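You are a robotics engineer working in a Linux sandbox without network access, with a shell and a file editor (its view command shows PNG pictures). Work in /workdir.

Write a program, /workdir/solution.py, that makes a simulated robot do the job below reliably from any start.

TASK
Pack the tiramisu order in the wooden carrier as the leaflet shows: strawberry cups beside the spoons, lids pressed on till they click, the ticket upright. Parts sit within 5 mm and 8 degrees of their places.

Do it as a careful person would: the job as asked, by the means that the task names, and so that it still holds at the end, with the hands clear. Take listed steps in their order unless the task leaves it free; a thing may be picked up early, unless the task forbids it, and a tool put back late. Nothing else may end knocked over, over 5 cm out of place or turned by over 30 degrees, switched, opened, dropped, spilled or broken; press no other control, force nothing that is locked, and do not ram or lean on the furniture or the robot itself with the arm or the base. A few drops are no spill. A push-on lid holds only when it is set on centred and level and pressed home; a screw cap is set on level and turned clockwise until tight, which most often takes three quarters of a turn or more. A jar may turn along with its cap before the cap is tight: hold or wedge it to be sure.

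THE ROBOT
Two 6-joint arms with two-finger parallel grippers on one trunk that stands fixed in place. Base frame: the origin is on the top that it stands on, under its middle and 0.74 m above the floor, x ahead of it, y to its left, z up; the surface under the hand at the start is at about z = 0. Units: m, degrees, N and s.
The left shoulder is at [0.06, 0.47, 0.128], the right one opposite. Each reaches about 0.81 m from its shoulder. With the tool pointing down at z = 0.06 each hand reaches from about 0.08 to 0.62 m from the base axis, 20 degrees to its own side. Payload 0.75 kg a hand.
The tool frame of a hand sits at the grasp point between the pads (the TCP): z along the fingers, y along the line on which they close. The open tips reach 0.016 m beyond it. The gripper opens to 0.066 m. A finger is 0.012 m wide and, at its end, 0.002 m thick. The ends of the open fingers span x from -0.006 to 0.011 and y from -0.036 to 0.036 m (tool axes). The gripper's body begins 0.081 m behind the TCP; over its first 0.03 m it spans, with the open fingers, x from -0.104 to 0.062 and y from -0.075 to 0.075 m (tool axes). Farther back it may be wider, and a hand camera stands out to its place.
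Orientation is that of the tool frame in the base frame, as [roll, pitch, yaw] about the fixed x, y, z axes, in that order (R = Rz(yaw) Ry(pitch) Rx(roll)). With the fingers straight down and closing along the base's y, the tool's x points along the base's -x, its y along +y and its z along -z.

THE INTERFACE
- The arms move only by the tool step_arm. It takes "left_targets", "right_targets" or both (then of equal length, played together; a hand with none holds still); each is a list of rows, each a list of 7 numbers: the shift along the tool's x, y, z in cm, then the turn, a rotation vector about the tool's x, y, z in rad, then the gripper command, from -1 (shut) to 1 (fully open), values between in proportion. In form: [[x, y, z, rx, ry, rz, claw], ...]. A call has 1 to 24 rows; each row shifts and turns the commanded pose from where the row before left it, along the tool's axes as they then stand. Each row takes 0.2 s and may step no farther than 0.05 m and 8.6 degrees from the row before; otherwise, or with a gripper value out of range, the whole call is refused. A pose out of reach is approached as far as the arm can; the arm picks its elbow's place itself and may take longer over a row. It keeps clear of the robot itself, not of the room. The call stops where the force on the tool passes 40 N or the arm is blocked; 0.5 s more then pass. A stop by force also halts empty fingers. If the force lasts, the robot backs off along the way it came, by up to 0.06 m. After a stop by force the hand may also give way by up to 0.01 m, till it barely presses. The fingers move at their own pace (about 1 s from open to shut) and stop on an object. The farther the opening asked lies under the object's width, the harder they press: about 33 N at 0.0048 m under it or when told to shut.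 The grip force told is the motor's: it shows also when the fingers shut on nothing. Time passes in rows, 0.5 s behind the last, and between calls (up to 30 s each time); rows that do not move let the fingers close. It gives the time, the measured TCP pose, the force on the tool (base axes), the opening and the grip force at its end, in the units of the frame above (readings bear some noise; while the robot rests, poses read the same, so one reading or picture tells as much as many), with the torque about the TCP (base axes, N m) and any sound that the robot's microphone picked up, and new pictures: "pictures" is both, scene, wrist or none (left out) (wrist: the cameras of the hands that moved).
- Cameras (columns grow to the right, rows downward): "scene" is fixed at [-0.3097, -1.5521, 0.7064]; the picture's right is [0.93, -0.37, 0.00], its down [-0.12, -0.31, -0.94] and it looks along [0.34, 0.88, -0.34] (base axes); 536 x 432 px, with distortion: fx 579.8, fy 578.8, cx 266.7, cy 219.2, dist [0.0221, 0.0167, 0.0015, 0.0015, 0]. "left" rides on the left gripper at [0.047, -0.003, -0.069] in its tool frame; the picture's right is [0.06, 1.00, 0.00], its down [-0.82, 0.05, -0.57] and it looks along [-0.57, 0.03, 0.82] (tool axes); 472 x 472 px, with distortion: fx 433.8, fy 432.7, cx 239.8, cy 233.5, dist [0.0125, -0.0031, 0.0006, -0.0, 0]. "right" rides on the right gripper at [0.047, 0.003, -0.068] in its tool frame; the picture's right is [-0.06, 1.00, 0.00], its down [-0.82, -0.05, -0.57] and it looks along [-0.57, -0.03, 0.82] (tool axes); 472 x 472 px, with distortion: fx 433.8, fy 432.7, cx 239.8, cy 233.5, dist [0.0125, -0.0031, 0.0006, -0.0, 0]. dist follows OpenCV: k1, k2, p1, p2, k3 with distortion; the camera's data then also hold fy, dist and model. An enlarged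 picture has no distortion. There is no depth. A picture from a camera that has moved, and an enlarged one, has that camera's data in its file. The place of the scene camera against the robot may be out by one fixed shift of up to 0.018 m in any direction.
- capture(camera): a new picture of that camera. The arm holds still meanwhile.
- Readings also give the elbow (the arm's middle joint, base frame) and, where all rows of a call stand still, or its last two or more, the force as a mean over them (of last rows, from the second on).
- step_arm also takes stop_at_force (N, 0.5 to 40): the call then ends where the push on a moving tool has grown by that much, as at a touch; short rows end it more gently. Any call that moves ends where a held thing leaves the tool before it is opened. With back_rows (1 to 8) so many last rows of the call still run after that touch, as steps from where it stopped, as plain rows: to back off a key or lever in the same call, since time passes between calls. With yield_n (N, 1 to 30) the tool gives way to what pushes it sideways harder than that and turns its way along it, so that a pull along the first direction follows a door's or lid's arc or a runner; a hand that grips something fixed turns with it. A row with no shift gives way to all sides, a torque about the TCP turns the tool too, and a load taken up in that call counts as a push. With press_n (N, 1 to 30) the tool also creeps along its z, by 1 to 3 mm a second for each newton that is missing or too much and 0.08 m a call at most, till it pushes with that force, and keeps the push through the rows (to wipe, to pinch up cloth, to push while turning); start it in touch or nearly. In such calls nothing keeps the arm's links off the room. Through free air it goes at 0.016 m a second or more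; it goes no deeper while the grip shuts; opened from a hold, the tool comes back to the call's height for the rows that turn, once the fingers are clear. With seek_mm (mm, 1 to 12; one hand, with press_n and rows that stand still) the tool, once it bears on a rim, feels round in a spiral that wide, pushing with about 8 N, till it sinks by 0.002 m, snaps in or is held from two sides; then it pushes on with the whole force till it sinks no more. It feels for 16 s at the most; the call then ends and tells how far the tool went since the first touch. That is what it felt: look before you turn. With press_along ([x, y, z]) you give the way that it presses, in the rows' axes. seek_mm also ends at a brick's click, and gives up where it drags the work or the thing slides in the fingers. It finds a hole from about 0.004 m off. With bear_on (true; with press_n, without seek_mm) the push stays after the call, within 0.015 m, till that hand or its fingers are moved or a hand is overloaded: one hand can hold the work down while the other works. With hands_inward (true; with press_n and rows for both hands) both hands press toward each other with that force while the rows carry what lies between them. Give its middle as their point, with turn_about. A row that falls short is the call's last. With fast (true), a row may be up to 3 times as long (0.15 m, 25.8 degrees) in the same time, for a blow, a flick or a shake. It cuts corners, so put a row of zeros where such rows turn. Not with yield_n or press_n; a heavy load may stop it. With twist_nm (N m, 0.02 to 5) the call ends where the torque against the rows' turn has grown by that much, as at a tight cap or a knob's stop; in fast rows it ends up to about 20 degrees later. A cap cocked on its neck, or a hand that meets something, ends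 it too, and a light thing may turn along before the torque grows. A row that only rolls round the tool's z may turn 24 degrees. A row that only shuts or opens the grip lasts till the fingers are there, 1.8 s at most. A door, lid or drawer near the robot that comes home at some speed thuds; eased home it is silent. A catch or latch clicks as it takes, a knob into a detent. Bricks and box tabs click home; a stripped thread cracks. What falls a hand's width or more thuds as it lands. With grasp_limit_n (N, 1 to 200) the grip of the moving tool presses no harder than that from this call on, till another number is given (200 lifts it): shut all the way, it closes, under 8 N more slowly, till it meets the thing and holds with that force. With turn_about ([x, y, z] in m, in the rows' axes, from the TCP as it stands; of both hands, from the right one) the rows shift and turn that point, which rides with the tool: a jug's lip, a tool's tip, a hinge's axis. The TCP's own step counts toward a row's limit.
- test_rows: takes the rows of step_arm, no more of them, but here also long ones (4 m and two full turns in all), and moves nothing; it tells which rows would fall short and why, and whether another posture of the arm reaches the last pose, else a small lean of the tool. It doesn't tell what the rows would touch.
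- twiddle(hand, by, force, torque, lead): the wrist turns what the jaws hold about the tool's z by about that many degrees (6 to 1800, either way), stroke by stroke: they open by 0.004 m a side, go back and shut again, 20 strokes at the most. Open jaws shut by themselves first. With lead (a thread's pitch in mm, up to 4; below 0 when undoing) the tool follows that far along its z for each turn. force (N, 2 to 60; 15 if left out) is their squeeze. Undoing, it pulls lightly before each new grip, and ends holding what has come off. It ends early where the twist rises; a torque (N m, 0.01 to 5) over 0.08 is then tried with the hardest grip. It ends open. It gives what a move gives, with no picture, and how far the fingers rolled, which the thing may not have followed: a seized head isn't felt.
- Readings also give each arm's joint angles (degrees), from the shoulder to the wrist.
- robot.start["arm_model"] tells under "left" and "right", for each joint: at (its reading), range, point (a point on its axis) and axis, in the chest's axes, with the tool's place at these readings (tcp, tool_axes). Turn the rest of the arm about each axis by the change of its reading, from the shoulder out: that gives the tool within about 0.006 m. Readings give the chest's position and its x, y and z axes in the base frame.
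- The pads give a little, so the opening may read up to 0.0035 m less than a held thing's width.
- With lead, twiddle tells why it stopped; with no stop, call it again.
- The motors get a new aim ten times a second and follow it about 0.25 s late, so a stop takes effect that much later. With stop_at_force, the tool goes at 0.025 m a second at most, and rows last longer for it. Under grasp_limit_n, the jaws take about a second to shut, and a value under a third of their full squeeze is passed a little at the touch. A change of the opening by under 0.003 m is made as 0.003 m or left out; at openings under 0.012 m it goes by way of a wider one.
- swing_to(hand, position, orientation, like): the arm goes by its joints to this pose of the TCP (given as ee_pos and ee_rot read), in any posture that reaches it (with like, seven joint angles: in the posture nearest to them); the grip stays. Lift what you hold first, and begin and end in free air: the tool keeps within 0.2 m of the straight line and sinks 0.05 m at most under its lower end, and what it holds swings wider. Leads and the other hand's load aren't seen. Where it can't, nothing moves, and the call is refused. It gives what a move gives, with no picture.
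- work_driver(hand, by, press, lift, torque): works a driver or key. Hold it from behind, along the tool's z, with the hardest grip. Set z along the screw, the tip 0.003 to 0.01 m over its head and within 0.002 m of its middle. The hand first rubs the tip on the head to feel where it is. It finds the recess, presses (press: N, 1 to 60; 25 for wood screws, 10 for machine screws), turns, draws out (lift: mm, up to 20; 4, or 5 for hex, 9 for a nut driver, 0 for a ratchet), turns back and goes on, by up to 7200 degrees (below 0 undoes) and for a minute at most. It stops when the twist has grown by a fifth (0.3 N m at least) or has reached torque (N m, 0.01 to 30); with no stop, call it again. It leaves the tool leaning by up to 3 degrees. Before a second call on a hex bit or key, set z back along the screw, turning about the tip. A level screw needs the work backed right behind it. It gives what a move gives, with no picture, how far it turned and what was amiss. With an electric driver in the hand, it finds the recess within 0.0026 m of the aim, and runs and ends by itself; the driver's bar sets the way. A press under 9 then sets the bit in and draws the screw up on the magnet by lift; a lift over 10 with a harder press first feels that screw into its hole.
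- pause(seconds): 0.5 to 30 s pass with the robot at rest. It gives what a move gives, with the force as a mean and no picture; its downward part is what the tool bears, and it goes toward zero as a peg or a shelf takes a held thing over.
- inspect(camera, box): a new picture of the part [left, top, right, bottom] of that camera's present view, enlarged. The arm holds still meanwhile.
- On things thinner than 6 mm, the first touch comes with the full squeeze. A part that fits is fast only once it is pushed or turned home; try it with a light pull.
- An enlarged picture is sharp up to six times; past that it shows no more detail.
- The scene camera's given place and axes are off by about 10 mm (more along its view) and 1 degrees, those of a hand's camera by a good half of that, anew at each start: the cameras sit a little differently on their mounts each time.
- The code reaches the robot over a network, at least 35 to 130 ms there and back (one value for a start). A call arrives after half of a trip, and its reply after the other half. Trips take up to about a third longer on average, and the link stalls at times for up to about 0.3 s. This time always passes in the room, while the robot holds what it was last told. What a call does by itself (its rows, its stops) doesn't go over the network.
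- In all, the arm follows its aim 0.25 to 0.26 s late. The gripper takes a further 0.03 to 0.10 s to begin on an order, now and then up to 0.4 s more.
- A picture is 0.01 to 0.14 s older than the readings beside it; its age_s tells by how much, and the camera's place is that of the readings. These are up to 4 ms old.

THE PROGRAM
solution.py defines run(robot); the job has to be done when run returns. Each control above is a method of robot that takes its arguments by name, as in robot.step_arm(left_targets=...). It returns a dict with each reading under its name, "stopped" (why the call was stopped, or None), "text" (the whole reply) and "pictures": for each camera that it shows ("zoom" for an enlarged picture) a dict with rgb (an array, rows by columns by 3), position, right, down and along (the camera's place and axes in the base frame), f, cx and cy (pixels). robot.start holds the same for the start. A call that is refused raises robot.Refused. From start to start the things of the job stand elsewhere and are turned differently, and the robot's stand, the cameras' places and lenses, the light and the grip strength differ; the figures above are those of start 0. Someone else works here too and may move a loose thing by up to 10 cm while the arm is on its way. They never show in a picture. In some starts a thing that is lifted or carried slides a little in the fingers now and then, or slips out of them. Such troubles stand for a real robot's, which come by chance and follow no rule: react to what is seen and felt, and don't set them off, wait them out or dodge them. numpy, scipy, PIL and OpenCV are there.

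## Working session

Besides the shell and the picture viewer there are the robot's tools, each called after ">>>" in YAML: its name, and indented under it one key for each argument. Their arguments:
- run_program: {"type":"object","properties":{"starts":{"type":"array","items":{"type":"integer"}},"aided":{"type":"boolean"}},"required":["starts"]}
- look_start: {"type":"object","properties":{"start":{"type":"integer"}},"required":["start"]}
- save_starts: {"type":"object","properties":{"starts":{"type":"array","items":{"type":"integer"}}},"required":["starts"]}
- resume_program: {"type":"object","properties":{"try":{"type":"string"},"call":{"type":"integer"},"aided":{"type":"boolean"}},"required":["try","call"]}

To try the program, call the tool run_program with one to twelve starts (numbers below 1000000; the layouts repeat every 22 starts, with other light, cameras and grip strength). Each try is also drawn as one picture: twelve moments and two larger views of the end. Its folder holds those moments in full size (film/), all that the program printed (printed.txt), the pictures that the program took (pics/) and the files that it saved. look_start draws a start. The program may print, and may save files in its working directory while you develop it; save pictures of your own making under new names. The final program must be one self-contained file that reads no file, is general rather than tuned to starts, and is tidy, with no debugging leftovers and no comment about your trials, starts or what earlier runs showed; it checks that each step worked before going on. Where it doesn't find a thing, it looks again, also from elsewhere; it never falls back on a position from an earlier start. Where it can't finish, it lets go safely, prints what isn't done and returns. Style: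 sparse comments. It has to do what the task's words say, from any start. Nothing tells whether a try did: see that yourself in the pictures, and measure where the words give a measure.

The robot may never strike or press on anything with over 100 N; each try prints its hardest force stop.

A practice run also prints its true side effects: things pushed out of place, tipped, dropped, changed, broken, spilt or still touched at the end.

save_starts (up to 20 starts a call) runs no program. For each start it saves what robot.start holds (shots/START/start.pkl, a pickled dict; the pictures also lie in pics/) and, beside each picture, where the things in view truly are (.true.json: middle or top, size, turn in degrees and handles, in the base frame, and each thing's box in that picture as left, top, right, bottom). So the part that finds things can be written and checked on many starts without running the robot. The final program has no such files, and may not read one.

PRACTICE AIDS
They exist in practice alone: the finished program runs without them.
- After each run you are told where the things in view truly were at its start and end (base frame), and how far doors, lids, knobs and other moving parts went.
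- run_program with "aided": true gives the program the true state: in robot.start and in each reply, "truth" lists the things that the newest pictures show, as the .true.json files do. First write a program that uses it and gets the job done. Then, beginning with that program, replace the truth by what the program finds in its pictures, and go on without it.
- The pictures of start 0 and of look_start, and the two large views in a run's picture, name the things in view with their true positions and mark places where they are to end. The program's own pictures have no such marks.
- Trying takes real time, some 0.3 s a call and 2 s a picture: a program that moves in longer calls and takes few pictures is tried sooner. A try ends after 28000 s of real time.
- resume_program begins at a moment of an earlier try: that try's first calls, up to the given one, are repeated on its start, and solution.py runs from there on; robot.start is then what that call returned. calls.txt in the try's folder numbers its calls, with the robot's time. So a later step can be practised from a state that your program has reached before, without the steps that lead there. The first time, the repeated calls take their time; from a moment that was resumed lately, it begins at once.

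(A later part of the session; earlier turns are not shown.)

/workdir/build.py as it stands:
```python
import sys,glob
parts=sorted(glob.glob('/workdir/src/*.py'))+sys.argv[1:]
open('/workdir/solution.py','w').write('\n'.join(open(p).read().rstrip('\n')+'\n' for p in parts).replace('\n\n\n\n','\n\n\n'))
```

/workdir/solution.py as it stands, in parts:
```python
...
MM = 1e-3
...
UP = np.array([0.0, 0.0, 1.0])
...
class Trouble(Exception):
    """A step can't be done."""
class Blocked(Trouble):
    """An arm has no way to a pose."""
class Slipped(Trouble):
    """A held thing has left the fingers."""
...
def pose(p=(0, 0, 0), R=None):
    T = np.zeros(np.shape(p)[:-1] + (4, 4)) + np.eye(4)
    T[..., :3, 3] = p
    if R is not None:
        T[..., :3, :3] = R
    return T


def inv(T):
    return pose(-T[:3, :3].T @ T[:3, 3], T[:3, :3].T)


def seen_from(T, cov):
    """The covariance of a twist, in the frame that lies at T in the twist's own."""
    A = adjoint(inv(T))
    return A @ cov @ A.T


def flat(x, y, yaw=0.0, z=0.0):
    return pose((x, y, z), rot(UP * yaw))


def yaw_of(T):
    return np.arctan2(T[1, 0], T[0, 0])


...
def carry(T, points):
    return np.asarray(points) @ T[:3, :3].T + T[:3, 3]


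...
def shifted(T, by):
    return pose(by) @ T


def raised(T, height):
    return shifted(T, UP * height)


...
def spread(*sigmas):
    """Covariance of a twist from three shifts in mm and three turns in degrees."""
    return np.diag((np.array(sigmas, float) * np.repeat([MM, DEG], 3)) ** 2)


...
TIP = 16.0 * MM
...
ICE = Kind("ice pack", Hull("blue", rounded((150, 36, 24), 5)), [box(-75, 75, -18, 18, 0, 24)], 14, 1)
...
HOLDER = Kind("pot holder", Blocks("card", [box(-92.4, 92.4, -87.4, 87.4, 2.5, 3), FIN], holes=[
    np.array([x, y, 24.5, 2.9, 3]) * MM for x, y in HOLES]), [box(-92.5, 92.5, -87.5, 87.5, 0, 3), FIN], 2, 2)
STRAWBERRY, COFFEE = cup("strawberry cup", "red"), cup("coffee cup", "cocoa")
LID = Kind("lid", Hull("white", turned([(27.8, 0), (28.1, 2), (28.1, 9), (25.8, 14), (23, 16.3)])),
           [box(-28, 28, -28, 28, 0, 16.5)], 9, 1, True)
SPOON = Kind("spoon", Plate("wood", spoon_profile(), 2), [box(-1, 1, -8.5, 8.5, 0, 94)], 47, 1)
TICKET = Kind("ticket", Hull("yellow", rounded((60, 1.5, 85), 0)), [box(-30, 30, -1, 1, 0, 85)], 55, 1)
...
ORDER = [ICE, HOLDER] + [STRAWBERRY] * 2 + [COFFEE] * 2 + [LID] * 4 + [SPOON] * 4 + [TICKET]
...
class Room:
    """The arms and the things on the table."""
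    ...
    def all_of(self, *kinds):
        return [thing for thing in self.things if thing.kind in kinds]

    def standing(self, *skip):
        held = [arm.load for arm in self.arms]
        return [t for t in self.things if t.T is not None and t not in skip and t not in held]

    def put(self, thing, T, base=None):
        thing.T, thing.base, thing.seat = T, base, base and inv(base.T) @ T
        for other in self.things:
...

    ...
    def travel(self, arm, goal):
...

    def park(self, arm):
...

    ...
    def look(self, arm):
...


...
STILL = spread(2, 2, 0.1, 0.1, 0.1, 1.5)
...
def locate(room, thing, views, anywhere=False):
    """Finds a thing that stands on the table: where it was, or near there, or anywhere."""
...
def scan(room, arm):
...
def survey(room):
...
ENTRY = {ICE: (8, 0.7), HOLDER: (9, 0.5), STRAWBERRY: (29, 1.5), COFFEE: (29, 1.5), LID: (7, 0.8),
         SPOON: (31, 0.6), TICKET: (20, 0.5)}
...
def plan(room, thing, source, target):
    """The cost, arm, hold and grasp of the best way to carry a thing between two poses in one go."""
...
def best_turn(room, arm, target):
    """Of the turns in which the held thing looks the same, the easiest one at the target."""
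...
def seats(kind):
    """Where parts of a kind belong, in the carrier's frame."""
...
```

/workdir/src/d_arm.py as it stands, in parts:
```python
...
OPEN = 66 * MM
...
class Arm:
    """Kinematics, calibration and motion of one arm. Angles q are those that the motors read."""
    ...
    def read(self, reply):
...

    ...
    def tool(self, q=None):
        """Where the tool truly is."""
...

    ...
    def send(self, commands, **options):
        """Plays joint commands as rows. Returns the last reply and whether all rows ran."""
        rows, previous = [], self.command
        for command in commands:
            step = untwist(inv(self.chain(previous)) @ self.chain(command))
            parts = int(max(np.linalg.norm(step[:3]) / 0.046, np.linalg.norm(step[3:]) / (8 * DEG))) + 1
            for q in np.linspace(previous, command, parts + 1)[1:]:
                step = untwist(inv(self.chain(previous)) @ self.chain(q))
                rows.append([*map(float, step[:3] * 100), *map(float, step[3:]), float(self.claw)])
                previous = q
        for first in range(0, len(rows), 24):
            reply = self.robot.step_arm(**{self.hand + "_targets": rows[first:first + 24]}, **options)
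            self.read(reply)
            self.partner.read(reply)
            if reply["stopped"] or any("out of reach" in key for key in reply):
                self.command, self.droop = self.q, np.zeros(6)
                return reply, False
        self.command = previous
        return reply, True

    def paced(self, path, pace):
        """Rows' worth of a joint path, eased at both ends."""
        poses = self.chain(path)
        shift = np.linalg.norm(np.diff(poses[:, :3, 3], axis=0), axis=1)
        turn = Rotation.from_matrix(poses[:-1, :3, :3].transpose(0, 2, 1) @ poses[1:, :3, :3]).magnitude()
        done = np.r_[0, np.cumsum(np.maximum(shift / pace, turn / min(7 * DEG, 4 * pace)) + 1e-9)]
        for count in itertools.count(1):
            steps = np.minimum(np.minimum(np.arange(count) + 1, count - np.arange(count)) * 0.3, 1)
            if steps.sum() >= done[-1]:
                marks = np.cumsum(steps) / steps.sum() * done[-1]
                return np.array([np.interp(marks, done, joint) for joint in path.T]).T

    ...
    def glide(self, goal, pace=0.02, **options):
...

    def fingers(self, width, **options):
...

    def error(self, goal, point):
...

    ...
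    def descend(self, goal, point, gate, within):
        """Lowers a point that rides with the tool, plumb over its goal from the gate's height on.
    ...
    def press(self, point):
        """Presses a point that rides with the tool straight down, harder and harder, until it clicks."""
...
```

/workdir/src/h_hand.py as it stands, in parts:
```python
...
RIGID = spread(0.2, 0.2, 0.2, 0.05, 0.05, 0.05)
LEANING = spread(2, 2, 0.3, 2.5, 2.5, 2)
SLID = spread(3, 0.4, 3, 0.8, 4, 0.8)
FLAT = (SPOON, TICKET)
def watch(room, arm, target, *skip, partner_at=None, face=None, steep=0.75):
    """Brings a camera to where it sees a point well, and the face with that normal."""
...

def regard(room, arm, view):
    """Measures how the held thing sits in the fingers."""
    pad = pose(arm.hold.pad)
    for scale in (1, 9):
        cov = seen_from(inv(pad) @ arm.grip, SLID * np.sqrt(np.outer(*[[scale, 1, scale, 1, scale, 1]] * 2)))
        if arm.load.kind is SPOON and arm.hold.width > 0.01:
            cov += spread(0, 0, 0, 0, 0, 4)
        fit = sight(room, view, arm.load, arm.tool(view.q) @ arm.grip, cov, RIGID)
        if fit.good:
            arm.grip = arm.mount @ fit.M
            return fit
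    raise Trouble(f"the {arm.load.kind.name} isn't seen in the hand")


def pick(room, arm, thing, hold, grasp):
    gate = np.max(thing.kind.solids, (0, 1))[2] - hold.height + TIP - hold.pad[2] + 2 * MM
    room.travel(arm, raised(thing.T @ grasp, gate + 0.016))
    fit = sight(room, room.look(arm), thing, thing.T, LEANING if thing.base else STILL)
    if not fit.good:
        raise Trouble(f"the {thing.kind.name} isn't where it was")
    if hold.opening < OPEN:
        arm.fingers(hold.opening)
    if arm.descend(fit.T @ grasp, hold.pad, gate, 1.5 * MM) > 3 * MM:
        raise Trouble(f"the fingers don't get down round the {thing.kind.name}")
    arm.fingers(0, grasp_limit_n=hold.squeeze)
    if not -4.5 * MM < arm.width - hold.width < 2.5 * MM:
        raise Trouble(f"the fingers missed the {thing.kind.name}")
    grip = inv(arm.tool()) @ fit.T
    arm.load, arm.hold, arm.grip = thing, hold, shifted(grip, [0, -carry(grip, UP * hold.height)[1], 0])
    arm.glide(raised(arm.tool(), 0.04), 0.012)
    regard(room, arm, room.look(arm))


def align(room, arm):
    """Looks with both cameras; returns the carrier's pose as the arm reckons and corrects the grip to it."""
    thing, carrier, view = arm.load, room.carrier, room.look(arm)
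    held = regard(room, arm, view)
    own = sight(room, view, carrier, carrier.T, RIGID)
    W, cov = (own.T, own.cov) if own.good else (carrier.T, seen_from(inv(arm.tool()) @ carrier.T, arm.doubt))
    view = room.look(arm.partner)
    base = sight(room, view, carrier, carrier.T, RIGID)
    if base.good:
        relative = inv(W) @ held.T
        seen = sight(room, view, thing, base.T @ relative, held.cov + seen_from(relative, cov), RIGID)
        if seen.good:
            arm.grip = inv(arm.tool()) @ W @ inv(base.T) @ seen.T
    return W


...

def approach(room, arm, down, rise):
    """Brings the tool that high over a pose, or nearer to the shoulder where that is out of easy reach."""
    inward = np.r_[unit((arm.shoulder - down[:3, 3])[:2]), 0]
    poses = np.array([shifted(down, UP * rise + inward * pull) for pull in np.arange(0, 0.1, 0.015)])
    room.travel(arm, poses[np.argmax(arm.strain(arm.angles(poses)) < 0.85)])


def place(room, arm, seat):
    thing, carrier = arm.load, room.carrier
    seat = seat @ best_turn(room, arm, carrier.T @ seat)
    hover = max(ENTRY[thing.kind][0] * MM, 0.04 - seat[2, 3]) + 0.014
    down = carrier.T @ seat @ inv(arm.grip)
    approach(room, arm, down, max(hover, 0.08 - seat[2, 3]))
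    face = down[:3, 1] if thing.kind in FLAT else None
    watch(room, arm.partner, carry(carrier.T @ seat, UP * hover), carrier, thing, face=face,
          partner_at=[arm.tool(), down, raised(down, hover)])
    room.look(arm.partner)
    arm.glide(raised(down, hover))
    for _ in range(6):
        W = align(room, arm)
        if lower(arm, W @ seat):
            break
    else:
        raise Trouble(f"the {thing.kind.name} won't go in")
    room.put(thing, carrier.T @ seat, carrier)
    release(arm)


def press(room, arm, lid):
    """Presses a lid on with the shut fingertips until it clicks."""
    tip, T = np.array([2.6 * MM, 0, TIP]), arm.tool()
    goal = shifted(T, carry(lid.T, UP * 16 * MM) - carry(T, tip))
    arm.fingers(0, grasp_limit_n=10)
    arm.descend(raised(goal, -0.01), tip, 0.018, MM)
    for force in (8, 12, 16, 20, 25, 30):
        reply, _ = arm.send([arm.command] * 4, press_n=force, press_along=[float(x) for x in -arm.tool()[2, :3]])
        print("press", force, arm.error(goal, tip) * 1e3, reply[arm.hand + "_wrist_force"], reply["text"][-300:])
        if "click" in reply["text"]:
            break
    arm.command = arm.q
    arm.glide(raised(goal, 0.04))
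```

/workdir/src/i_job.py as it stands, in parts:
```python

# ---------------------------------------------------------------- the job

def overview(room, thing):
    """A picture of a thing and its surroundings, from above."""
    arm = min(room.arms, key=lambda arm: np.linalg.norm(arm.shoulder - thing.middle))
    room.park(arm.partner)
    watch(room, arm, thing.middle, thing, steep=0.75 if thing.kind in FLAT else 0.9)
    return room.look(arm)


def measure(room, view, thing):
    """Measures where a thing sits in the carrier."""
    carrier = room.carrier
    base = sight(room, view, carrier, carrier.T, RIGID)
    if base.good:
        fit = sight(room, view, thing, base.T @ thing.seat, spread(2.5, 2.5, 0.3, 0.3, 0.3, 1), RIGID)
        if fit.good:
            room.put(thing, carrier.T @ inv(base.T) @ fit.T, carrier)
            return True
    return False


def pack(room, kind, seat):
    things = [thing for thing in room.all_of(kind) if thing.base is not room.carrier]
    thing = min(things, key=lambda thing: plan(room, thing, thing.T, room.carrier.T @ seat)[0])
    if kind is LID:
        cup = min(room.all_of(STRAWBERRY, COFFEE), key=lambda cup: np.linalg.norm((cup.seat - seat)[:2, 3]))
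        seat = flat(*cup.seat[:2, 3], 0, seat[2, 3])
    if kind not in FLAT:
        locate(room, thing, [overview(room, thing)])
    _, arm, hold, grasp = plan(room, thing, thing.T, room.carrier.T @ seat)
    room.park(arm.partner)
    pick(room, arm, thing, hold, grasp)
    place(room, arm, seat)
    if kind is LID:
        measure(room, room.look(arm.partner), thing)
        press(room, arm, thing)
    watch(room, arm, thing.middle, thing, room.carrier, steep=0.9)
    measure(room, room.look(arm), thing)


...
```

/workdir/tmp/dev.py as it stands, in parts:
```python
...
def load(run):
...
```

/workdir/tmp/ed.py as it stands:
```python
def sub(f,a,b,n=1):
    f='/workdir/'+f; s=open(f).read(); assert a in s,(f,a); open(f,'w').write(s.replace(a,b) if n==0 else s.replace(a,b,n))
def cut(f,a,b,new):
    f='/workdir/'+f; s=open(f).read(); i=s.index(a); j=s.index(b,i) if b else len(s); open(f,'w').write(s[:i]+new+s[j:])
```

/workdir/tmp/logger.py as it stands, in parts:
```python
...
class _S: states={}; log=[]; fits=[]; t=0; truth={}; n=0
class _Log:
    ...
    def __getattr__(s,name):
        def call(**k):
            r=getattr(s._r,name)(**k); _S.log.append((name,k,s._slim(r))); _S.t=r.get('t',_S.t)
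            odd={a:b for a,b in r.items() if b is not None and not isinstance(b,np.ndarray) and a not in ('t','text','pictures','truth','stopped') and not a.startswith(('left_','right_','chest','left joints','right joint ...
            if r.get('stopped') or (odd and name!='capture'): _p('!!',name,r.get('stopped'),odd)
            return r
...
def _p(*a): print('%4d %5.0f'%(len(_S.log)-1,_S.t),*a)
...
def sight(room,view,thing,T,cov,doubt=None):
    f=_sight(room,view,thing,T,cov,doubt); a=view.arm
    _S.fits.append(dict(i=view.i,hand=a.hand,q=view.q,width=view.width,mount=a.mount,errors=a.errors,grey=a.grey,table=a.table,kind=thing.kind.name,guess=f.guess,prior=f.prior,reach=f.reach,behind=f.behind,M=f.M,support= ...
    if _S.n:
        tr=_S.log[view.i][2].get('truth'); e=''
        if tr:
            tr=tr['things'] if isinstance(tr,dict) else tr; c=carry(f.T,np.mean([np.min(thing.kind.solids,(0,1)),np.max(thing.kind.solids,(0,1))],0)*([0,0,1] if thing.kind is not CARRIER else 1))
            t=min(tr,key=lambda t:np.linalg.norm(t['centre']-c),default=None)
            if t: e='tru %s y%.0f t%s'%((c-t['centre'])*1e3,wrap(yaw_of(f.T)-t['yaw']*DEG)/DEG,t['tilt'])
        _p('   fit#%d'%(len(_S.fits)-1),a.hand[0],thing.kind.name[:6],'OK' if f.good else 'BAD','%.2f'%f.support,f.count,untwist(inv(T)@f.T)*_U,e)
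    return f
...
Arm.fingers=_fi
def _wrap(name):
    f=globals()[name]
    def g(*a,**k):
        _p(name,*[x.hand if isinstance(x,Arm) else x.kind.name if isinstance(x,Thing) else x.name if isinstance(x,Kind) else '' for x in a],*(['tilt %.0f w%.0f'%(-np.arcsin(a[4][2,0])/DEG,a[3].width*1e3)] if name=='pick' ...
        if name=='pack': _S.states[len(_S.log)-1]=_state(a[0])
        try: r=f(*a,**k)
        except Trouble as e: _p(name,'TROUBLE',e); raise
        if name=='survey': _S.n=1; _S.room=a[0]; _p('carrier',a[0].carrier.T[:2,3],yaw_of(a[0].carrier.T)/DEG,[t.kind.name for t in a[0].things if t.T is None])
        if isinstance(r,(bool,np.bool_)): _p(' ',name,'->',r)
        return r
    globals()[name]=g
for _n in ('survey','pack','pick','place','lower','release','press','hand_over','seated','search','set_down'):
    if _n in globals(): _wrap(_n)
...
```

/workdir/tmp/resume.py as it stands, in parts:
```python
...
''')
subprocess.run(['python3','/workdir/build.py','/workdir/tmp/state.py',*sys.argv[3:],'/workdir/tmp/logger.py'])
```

```bash
cd /workdir && python3 - <<'EOF'
exec(open('tmp/ed.py').read())
cut('src/d_arm.py','''        for first in range(0, len(rows), 24):''','''    def paced''','''        for first in range(0, len(rows), 24):
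            reply = self.robot.step_arm(**{self.hand + "_targets": rows[first:first + 24]}, **options)
            self.read(reply)
            self.partner.read(reply)
            whole = not reply["stopped"] and not any("out of reach" in key for key in reply)
            if not whole:
                previous, self.droop = self.q, np.zeros(6)
                break
        self.command = previous
        if self.load and self.width < self.hold.width / 4:
            raise Slipped(f"the {self.load.kind.name} slipped out of the fingers")
        return reply, whole

''')
sub('tmp/logger.py',"a not in ('t','text','pictures','truth','stopped')","a not in ('t','text','pictures','truth','stopped','stops so far') and not a.startswith('stopped')")
sub('tmp/logger.py',"'OK' if f.good else 'BAD','%.2f'%f.support","'OK' if f.good else 'BAD','%.2f/%.2f'%(f.support,f.edged)")
sub('tmp/logger.py',"'hand_over','seated','search','set_down')","'hand_over','seated','search','put_back','recover','press_on')")
sub('tmp/logger.py',"def _wrap(name):","""_prs=Arm.press
def _pr(s,point):
    n=len(_S.log); T=s.tool(); _prs(s,point); _p('   press',*[np.array(r[2][s.hand+'_wrist_force']).round().astype(int) for r in _S.log[n:]],s.error(T,point)*_U)
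Arm.press=_pr
def _wrap(name):""")
cut('src/h_hand.py','def regard','def approach','''def regard(room, arm, view):
    """Measures how the held thing sits in the fingers; returns how uncertain that is."""
    thing, pad = arm.load, pose(arm.hold.pad)
    for scale in (1, 9):
        cov = seen_from(inv(pad) @ arm.grip, SLID * np.sqrt(np.outer(*[[scale, 1, scale, 1, scale, 1]] * 2)))
        if thing.kind is SPOON and arm.hold.width > 0.01:
            cov += spread(0, 0, 0, 0, 0, 4)
        fit = sight(room, view, thing, arm.tool(view.q) @ arm.grip, cov, RIGID)
        if fit.edged > 0.6 and fit.support > 0.3 and fit.count >= 12:
            arm.grip = arm.mount @ fit.M
            return fit.cov
    return cov


def pick(room, arm, thing, hold, grasp):
    gate = np.max(thing.kind.solids, (0, 1))[2] - hold.height + TIP - hold.pad[2] + 2 * MM
    room.travel(arm, raised(thing.T @ grasp, gate + 0.016))
    fit = sight(room, room.look(arm), thing, thing.T, LEANING if thing.base else STILL)
    if not fit.good:
        raise Trouble(f"the {thing.kind.name} isn't where it was")
    if hold.opening < OPEN:
        arm.fingers(hold.opening)
    if arm.descend(fit.T @ grasp, hold.pad, gate, 1.5 * MM) < 3 * MM:
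        arm.fingers(0, grasp_limit_n=hold.squeeze)
    if not max(hold.width / 4, hold.width - 6 * MM) < arm.width < hold.width + 2.5 * MM:
        withdraw(arm, hold)
        raise Trouble(f"the fingers missed the {thing.kind.name}")
    grip = inv(arm.tool()) @ fit.T
    arm.load, arm.hold, arm.grip = thing, hold, shifted(grip, [0, -carry(grip, UP * hold.height)[1], 0])
    arm.glide(raised(arm.tool(), 0.04), 0.012)
    regard(room, arm, room.look(arm))


def align(room, arm):
    """Looks with both cameras; returns the carrier's pose as the arm reckons and corrects the grip to it."""
    thing, carrier, view = arm.load, room.carrier, room.look(arm)
    loose = regard(room, arm, view)
    own = sight(room, view, carrier, carrier.T, RIGID)
    W, cov = (own.T, own.cov) if own.good else (carrier.T, seen_from(inv(arm.tool()) @ carrier.T, arm.doubt))
    view = room.look(arm.partner)
    base = sight(room, view, carrier, carrier.T, RIGID)
    if base.good:
        relative = inv(W) @ arm.tool() @ arm.grip
        seen = sight(room, view, thing, base.T @ relative, loose + seen_from(relative, cov), RIGID)
        if seen.good:
            arm.grip = inv(arm.tool()) @ W @ inv(base.T) @ seen.T
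    return W


def lower(arm, target):
    """Lowers the held thing into its opening; False if it comes to bear on the rim."""
    entry, within = np.array(ENTRY[arm.load.kind]) * MM
    if arm.descend(target @ inv(arm.grip), arm.grip[:3, 3], entry, within) < 4 * MM:
        return True
    arm.glide(raised(target, entry + 10 * MM) @ inv(arm.grip), 0.01)
    return False


def withdraw(arm, hold):
    arm.load = None
    arm.fingers(hold.opening)
    arm.glide(raised(arm.tool(), 0.04), 0.012)


''')
cut('src/h_hand.py','''    room.look(arm.partner)
    arm.glide''',None,'''    arm.glide(raised(down, hover))
    arm.clicked = False
    for _ in range(6):
        if lower(arm, align(room, arm) @ seat):
            room.put(thing, carrier.T @ seat, carrier)
            return withdraw(arm, arm.hold)
    raise Trouble(f"the {thing.kind.name} won't go in")


def put_back(room, arm):
    """Returns the held thing to where it was taken from."""
    thing, hold = arm.load, arm.hold
    target = thing.T @ best_turn(room, arm, thing.T)
    approach(room, arm, target @ inv(arm.grip), 0.045)
    regard(room, arm, room.look(arm))
    arm.descend(target @ inv(arm.grip), arm.grip[:3, 3], 0.025 if thing.base else 0.005, MM)
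    withdraw(arm, hold)


def press_on(arm, lid):
    """Presses a lid home with the shut fingertips."""
    tip = np.array([2.6 * MM, 0, TIP])
    goal = shifted(arm.tool(), carry(lid.T, UP * 15 * MM) - carry(arm.tool(), tip))
    arm.fingers(0, grasp_limit_n=10)
    arm.descend(goal, tip, 0.008, 2.5 * MM)
    arm.press(tip)
    arm.glide(raised(goal, 0.04))
    return arm.clicked
''')
open('src/i_job.py','w').write('''
# ---------------------------------------------------------------- the job

def overview(room, point, *skip, steep=0.9):
    """A picture of a point and its surroundings, from above."""
    for arm in sorted(room.arms, key=lambda arm: np.linalg.norm(arm.shoulder - point)):
        try:
            room.park(arm.partner)
            watch(room, arm, point, *skip, steep=steep)
            return room.look(arm)
        except Blocked:
            continue
    raise Blocked("neither camera has a place to look from")


def search(room, thing):
    """Makes sure where a loose thing and its neighbours stand, looking further afield if need be."""
    views = []
    if thing.T is not None:
        middle = thing.middle
        for shift in (0, 0), (-0.08, 0), (0, 0.08), (0, -0.08), (0.08, 0):
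            try:
                views.append(overview(room, middle + np.r_[shift, 0], thing))
            except Blocked:
                continue
            if locate(room, thing, views):
                for other in room.standing(thing):
                    if other.kind in ORDER and not other.base and np.linalg.norm(other.middle - middle) < 0.2:
                        locate(room, other, views)
                return
    for arm in room.arms:
        views += scan(room, arm)
        if locate(room, thing, views, anywhere=True):
            return
    raise Trouble(f"the {thing.kind.name} isn't found")


def measure(room, view, things):
    """Measures where things sit in the carrier; returns those that are seen."""
    carrier, seen = room.carrier, []
    base = sight(room, view, carrier, carrier.T, RIGID)
    for thing in things if base.good else ():
        cov = LEANING if thing.kind in FLAT else spread(2.5, 2.5, 0.3, 0.3, 0.3, 1)
        fit = sight(room, view, thing, base.T @ thing.seat, cov, RIGID)
        if fit.good:
            room.put(thing, carrier.T @ inv(base.T) @ fit.T, carrier)
            seen.append(thing)
    return seen


def seated(room, arm, thing):
    """Looks whether a thing sits where it was put, and where the open cups stand now."""
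    watch(room, arm, thing.middle, thing, room.carrier, steep=0.9)
    cups = [cup for cup in room.all_of(STRAWBERRY, COFFEE) if cup.base and cup is not thing]
    return thing in measure(room, room.look(arm), [thing] + cups * (thing.kind not in FLAT))


def recover(room, trouble):
    for arm in room.arms:
        if arm.load and isinstance(trouble, Slipped):
            thing, arm.load = arm.load, None
            if thing.kind not in FLAT:
                room.put(thing, flat(*(arm.tool() @ arm.grip)[:2, 3], yaw_of(arm.tool() @ arm.grip)))
            arm.glide(raised(arm.tool(), 0.03), 0.012)
        elif arm.load:
            put_back(room, arm)


def bring(room, thing, seat):
    if not thing.base:
        search(room, thing)
    _, arm, hold, grasp = plan(room, thing, thing.T, room.carrier.T @ seat)
    if not arm:
        raise Trouble(f"the {thing.kind.name} can't be brought to its place")
    room.park(arm.partner)
    pick(room, arm, thing, hold, grasp)
    place(room, arm, seat)
    if thing.kind is LID and not press_on(arm, thing):
        print("the lid didn't click")
    seated(room, arm, thing)


def pack(room, kind, seat):
    things = [thing for thing in room.all_of(kind) if thing.base is not room.carrier]
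    thing = min(things, key=lambda t: np.inf if t.T is None else plan(room, t, t.T, room.carrier.T @ seat)[0])
    if kind is LID:
        cup = min(room.all_of(STRAWBERRY, COFFEE), key=lambda cup: np.linalg.norm((cup.seat - seat)[:2, 3]))
        seat = flat(*cup.seat[:2, 3], 0, seat[2, 3])
    for attempt in range(3):
        try:
            return bring(room, thing, seat)
        except Trouble as trouble:
            if attempt == 2:
                raise
            recover(room, trouble)


def run(robot):
    room = Room(robot)
    survey(room)
    for kind in (ICE, HOLDER, STRAWBERRY, COFFEE, LID, SPOON, TICKET):
        done = sum(thing.base is room.carrier for thing in room.all_of(kind))
        for seat in seats(kind)[done:]:
            pack(room, kind, seat)
    for arm in room.arms:
        room.park(arm)
''')
sub('tmp/logger.py',"'lower','release','press',","'lower',")
EOF
python3 build.py tmp/logger.py && python3 -c "import ast;ast.parse(open('/workdir/solution.py').read())"
```

```text
(no output)
```

>>> run_program:
  starts: [1,2,5,7]
  aided: true

```text
start 1: the program ran to its end; ended at 1011 s after 719 calls; force stops 0; side effects: none; picture: runs/020_start1/film.png
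truly, at the start (base frame, m): wooden dessert carrier middle [0.36, 0.068, 0.02], turned -175.0 degrees; ice pack middle [0.268, 0.539, 0.012], turned -97.0 degrees; card pot holder middle [0.271, 0.315, 0.029], turned -103.0 degrees; coffee tiramisu cup middle [0.14, -0.035, 0.03], turned -154.0 degrees; strawberry tiramisu cup middle [0.187, -0.237, 0.03], turned 122.0 degrees; coffee tiramisu cup middle [0.331, -0.115, 0.03], turned 14.0 degrees; strawberry tiramisu cup middle [0.304, -0.22, 0.03], turned 91.0 degrees; wooden dessert spoon middle [0.503, 0.465, 0.053], turned -90.0 degrees; wooden dessert spoon middle [0.503, 0.425, 0.053], turned -90.0 degrees; wooden dessert spoon middle [0.497, 0.385, 0.053], turned -90.0 degrees; wooden dessert spoon middle [0.503, 0.345, 0.053], turned -90.0 degrees; order ticket middle [0.502, 0.265, 0.049], turned -90.0 degrees; domed lid middle [0.24, -0.374, 0.008], turned 111.0 degrees; domed lid middle [0.367, -0.368, 0.008], turned 106.0 degrees; domed lid middle [0.447, -0.129, 0.008], turned 115.0 degrees; domed lid middle [0.422, -0.229, 0.008], turned -13.0 degrees
truly, at the end (base frame, m): wooden dessert carrier middle [0.361, 0.068, 0.02], turned -175.0 degrees; card pot holder middle [0.37, 0.078, 0.06], turned 5.0 degrees; coffee tiramisu cup middle [0.416, 0.033, 0.035], turned -105.0 degrees; strawberry tiramisu cup middle [0.323, 0.124, 0.035], turned 142.0 degrees; strawberry tiramisu cup middle [0.331, 0.025, 0.035], turned 110.0 degrees; wooden dessert spoon middle [0.266, 0.005, 0.055], turned -174.0 degrees; wooden dessert spoon middle [0.262, 0.045, 0.055], turned -175.0 degrees; wooden dessert spoon middle [0.258, 0.09, 0.055], turned -175.0 degrees; wooden dessert spoon middle [0.26, 0.198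, 0.001], turned 157.0 degrees; order ticket middle [0.378, -0.024, 0.063], turned -175.0 degrees; domed lid middle [0.331, 0.025, 0.066], turned 146.0 degrees; domed lid middle [0.323, 0.124, 0.066], turned -167.0 degrees; domed lid middle [0.416, 0.033, 0.066], turned -9.0 degrees; bread tray middle [0.255, -0.81, 0.015], turned -90.0 degrees

start 2: the program ran to its end; ended at 797 s after 545 calls; force stops 0; side effects: none; picture: runs/020_start2/film.png
truly, at the start (base frame, m): wooden dessert carrier middle [0.347, 0.07, 0.02], turned -90.0 degrees; ice pack middle [0.292, 0.588, 0.012], turned 2.0 degrees; card pot holder middle [0.281, 0.342, 0.029], turned -69.0 degrees; coffee tiramisu cup middle [0.295, -0.092, 0.03], turned -135.0 degrees; strawberry tiramisu cup middle [0.171, -0.188, 0.03], turned 94.0 degrees; coffee tiramisu cup middle [0.387, -0.12, 0.03], turned -125.0 degrees; strawberry tiramisu cup middle [0.25, -0.215, 0.03], turned -124.0 degrees; wooden dessert spoon middle [0.502, 0.465, 0.053], turned -90.0 degrees; wooden dessert spoon middle [0.502, 0.425, 0.053], turned -90.0 degrees; wooden dessert spoon middle [0.497, 0.385, 0.053], turned -90.0 degrees; wooden dessert spoon middle [0.502, 0.345, 0.053], turned -90.0 degrees; order ticket middle [0.501, 0.265, 0.049], turned -90.0 degrees; domed lid middle [0.196, -0.367, 0.008], turned 55.0 degrees; domed lid middle [0.327, -0.422, 0.008], turned 140.0 degrees; domed lid middle [0.468, -0.123, 0.008], turned -77.0 degrees; domed lid middle [0.381, -0.3, 0.008], turned -4.0 degrees
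truly, at the end (base frame, m): wooden dessert carrier middle [0.206, 0.074, 0.02], turned -106.0 degrees; ice pack middle [0.203, 0.085, 0.017], turned -107.0 degrees; card pot holder middle [0.201, 0.086, 0.06], turned -106.0 degrees; coffee tiramisu cup middle [0.26, 0.112, 0.035], turned -106.0 degrees; strawberry tiramisu cup middle [0.156, 0.042, 0.064], turned 36.0 degrees; coffee tiramisu cup middle [0.166, 0.147, 0.049], turned -154.0 degrees; strawberry tiramisu cup middle [0.242, 0.035, 0.051], turned 133.0 degrees; wooden dessert spoon middle [0.502, 0.465, 0.053], turned -90.0 degrees; wooden dessert spoon middle [0.502, 0.425, 0.053], turned -90.0 degrees; wooden dessert spoon middle [0.497, 0.385, 0.053], turned -90.0 degrees; wooden dessert spoon middle [0.502, 0.345, 0.053], turned -90.0 degrees; order ticket middle [0.501, 0.265, 0.049], turned -90.0 degrees; domed lid middle [0.196, -0.367, 0.008], turned 55.0 degrees; domed lid middle [0.386, 0.13, 0.008], turned 129.0 degrees; domed lid middle [0.473, 0.044, 0.008], turned -74.0 degrees; domed lid middle [0.201, 0.011, 0.057], turned 42.0 degrees
  File "solution.py", line 1336, in pick
    room.travel(arm, raised(thing.T @ grasp, gate + 0.016))
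    ~~~~~~~~~~~^^^^^^^^^^^^^^^^^^^^^^^^^^^^^^^^^^^^^^^^^^^^
  File "solution.py", line 976, in travel
    raise Trouble(f"the {arm.hand} arm is held up")
<run_path>.Trouble: the right arm is held up

start 5: the program ran to its end; ended at 959 s after 688 calls; force stops 0; side effects: none; picture: runs/020_start5/film.png
truly, at the start (base frame, m): wooden dessert carrier middle [0.294, 0.089, 0.02], turned 101.0 degrees; ice pack middle [0.373, 0.597, 0.012], turned 128.0 degrees; card pot holder middle [0.285, 0.364, 0.029], turned -139.0 degrees; coffee tiramisu cup middle [0.185, -0.124, 0.03], turned 108.0 degrees; coffee tiramisu cup middle [0.367, -0.131, 0.03], turned 0.0 degrees; strawberry tiramisu cup middle [0.376, -0.219, 0.03], turned 52.0 degrees; wooden dessert spoon middle [0.503, 0.465, 0.053], turned -90.0 degrees; wooden dessert spoon middle [0.503, 0.425, 0.053], turned -90.0 degrees; wooden dessert spoon middle [0.497, 0.385, 0.053], turned -90.0 degrees; wooden dessert spoon middle [0.503, 0.345, 0.053], turned -90.0 degrees; order ticket middle [0.502, 0.265, 0.049], turned -90.0 degrees; domed lid middle [0.158, -0.286, 0.008], turned -85.0 degrees; domed lid middle [0.274, -0.385, 0.008], turned 158.0 degrees; domed lid middle [0.454, -0.115, 0.008], turned -84.0 degrees; domed lid middle [0.471, -0.243, 0.008], turned -123.0 degrees; leaflet middle [0.633, -0.012, 0.133], turned -93.0 degrees
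truly, at the end (base frame, m): wooden dessert carrier middle [0.295, 0.088, 0.02], turned 101.0 degrees; card pot holder middle [0.302, 0.08, 0.06], turned 101.0 degrees; coffee tiramisu cup middle [0.356, 0.048, 0.035], turned 58.0 degrees; strawberry tiramisu cup middle [0.342, 0.131, 0.035], turned -133.0 degrees; coffee tiramisu cup middle [0.263, 0.028, 0.035], turned -5.0 degrees; strawberry tiramisu cup middle [0.246, 0.111, 0.035], turned 47.0 degrees; wooden dessert spoon middle [0.221, 0.176, 0.055], turned -79.0 degrees; wooden dessert spoon middle [0.261, 0.184, 0.055], turned -79.0 degrees; wooden dessert spoon middle [0.3, 0.191, 0.055], turned -79.0 degrees; wooden dessert spoon middle [0.343, 0.2, 0.055], turned -79.0 degrees; order ticket middle [0.203, 0.061, 0.063], turned 101.0 degrees; domed lid middle [0.263, 0.028, 0.066], turned -90.0 degrees; domed lid middle [0.356, 0.048, 0.066], turned 141.0 degrees; domed lid middle [0.246, 0.111, 0.066], turned -59.0 degrees; domed lid middle [0.342, 0.131, 0.066], turned -144.0 degrees; bread tray middle [0.255, -0.81, 0.015], turned -90.0 degrees

start 7: the program ran to its end; ended at 559 s after 481 calls; force stops 0; side effects: pot card is still touched; picture: runs/020_start7/film.png
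truly, at the start (base frame, m): wooden dessert carrier middle [0.316, 0.09, 0.02], turned -92.0 degrees; ice pack middle [0.474, 0.524, 0.012], turned -176.0 degrees; card pot holder middle [0.254, 0.366, 0.029], turned 178.0 degrees; coffee tiramisu cup middle [0.263, -0.105, 0.03], turned 74.0 degrees; strawberry tiramisu cup middle [0.202, -0.192, 0.03], turned 90.0 degrees; coffee tiramisu cup middle [0.377, -0.075, 0.03], turned -38.0 degrees; strawberry tiramisu cup middle [0.29, -0.191, 0.03], turned 42.0 degrees; wooden dessert spoon middle [0.502, 0.465, 0.053], turned -90.0 degrees; wooden dessert spoon middle [0.502, 0.425, 0.053], turned -90.0 degrees; wooden dessert spoon middle [0.497, 0.385, 0.053], turned -90.0 degrees; wooden dessert spoon middle [0.502, 0.345, 0.053], turned -90.0 degrees; order ticket middle [0.501, 0.265, 0.049], turned -90.0 degrees; domed lid middle [0.122, -0.318, 0.008], turned -135.0 degrees; domed lid middle [0.433, -0.328, 0.008], turned 5.0 degrees; domed lid middle [0.474, -0.068, 0.008], turned 89.0 degrees; domed lid middle [0.429, -0.219, 0.008], turned 174.0 degrees
truly, at the end (base frame, m): wooden dessert carrier middle [0.324, 0.089, 0.02], turned -92.0 degrees; ice pack middle [0.317, 0.098, 0.017], turned 88.0 degrees; card pot holder middle [0.31, 0.099, 0.075], turned 88.0 degrees; coffee tiramisu cup middle [0.263, -0.105, 0.03], turned 74.0 degrees; strawberry tiramisu cup middle [0.202, -0.192, 0.03], turned 90.0 degrees; coffee tiramisu cup middle [0.377, -0.075, 0.03], turned -38.0 degrees; strawberry tiramisu cup middle [0.29, -0.191, 0.03], turned 42.0 degrees; wooden dessert spoon middle [0.502, 0.465, 0.053], turned -90.0 degrees; wooden dessert spoon middle [0.502, 0.425, 0.053], turned -90.0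 degrees; wooden dessert spoon middle [0.497, 0.385, 0.053], turned -90.0 degrees; order ticket middle [0.501, 0.265, 0.049], turned -90.0 degrees; domed lid middle [0.122, -0.318, 0.008], turned -135.0 degrees; domed lid middle [0.433, -0.328, 0.008], turned 5.0 degrees; domed lid middle [0.474, -0.068, 0.008], turned 89.0 degrees; domed lid middle [0.429, -0.219, 0.008], turned 174.0 degrees; leaflet middle [0.628, 0.012, 0.133], turned -92.0 degrees
 line 1505, in bring
    place(room, arm, seat)
    ~~~~~^^^^^^^^^^^^^^^^^
  File "solution.py", line 1592, in g
    try: r=f(*a,**k)
           ~^^^^^^^^
  File "solution.py", line 1406, in place
    raise Trouble(f"the {thing.kind.name} won't go in")
<run_path>.Trouble: the pot holder won't go in
```

```bash
cd /workdir; ls runs | tail -8; wc -l src/*.py; cat tmp/o.sh
```

```text
017_start0
018_start0
018_start3
019_start3
020_start1
020_start2
020_start5
020_start7
  136 src/a_math.py
  177 src/b_shapes.py
   50 src/b_things.py
  202 src/c_vision.py
  212 src/d_arm.py
  215 src/e_room.py
  218 src/f_survey.py
   79 src/g_plan.py
  132 src/h_hand.py
  106 src/i_job.py
 1527 total
#!/bin/bash
# o.sh run from-call to-call
awk -v a=${2:-0} -v b=${3:-99999} '($1 !~ /^[0-9]+$/ && on) || ($1 ~ /^[0-9]+$/ && (on = ($1>=a && $1<=b)))' $(ls -d /workdir/runs/$1 | tail -1)/out.txt | sed 's/  */ /g; s/\[ /[/g; s/-0\.0\b/0/g; s/ 0\.0\b/ 0/g' | cut -c1-${W:-260} | grep -v "^ *[0-9]* [0-9]* \(plan\|lower\|release\|place\) [a-z ]*$"
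```

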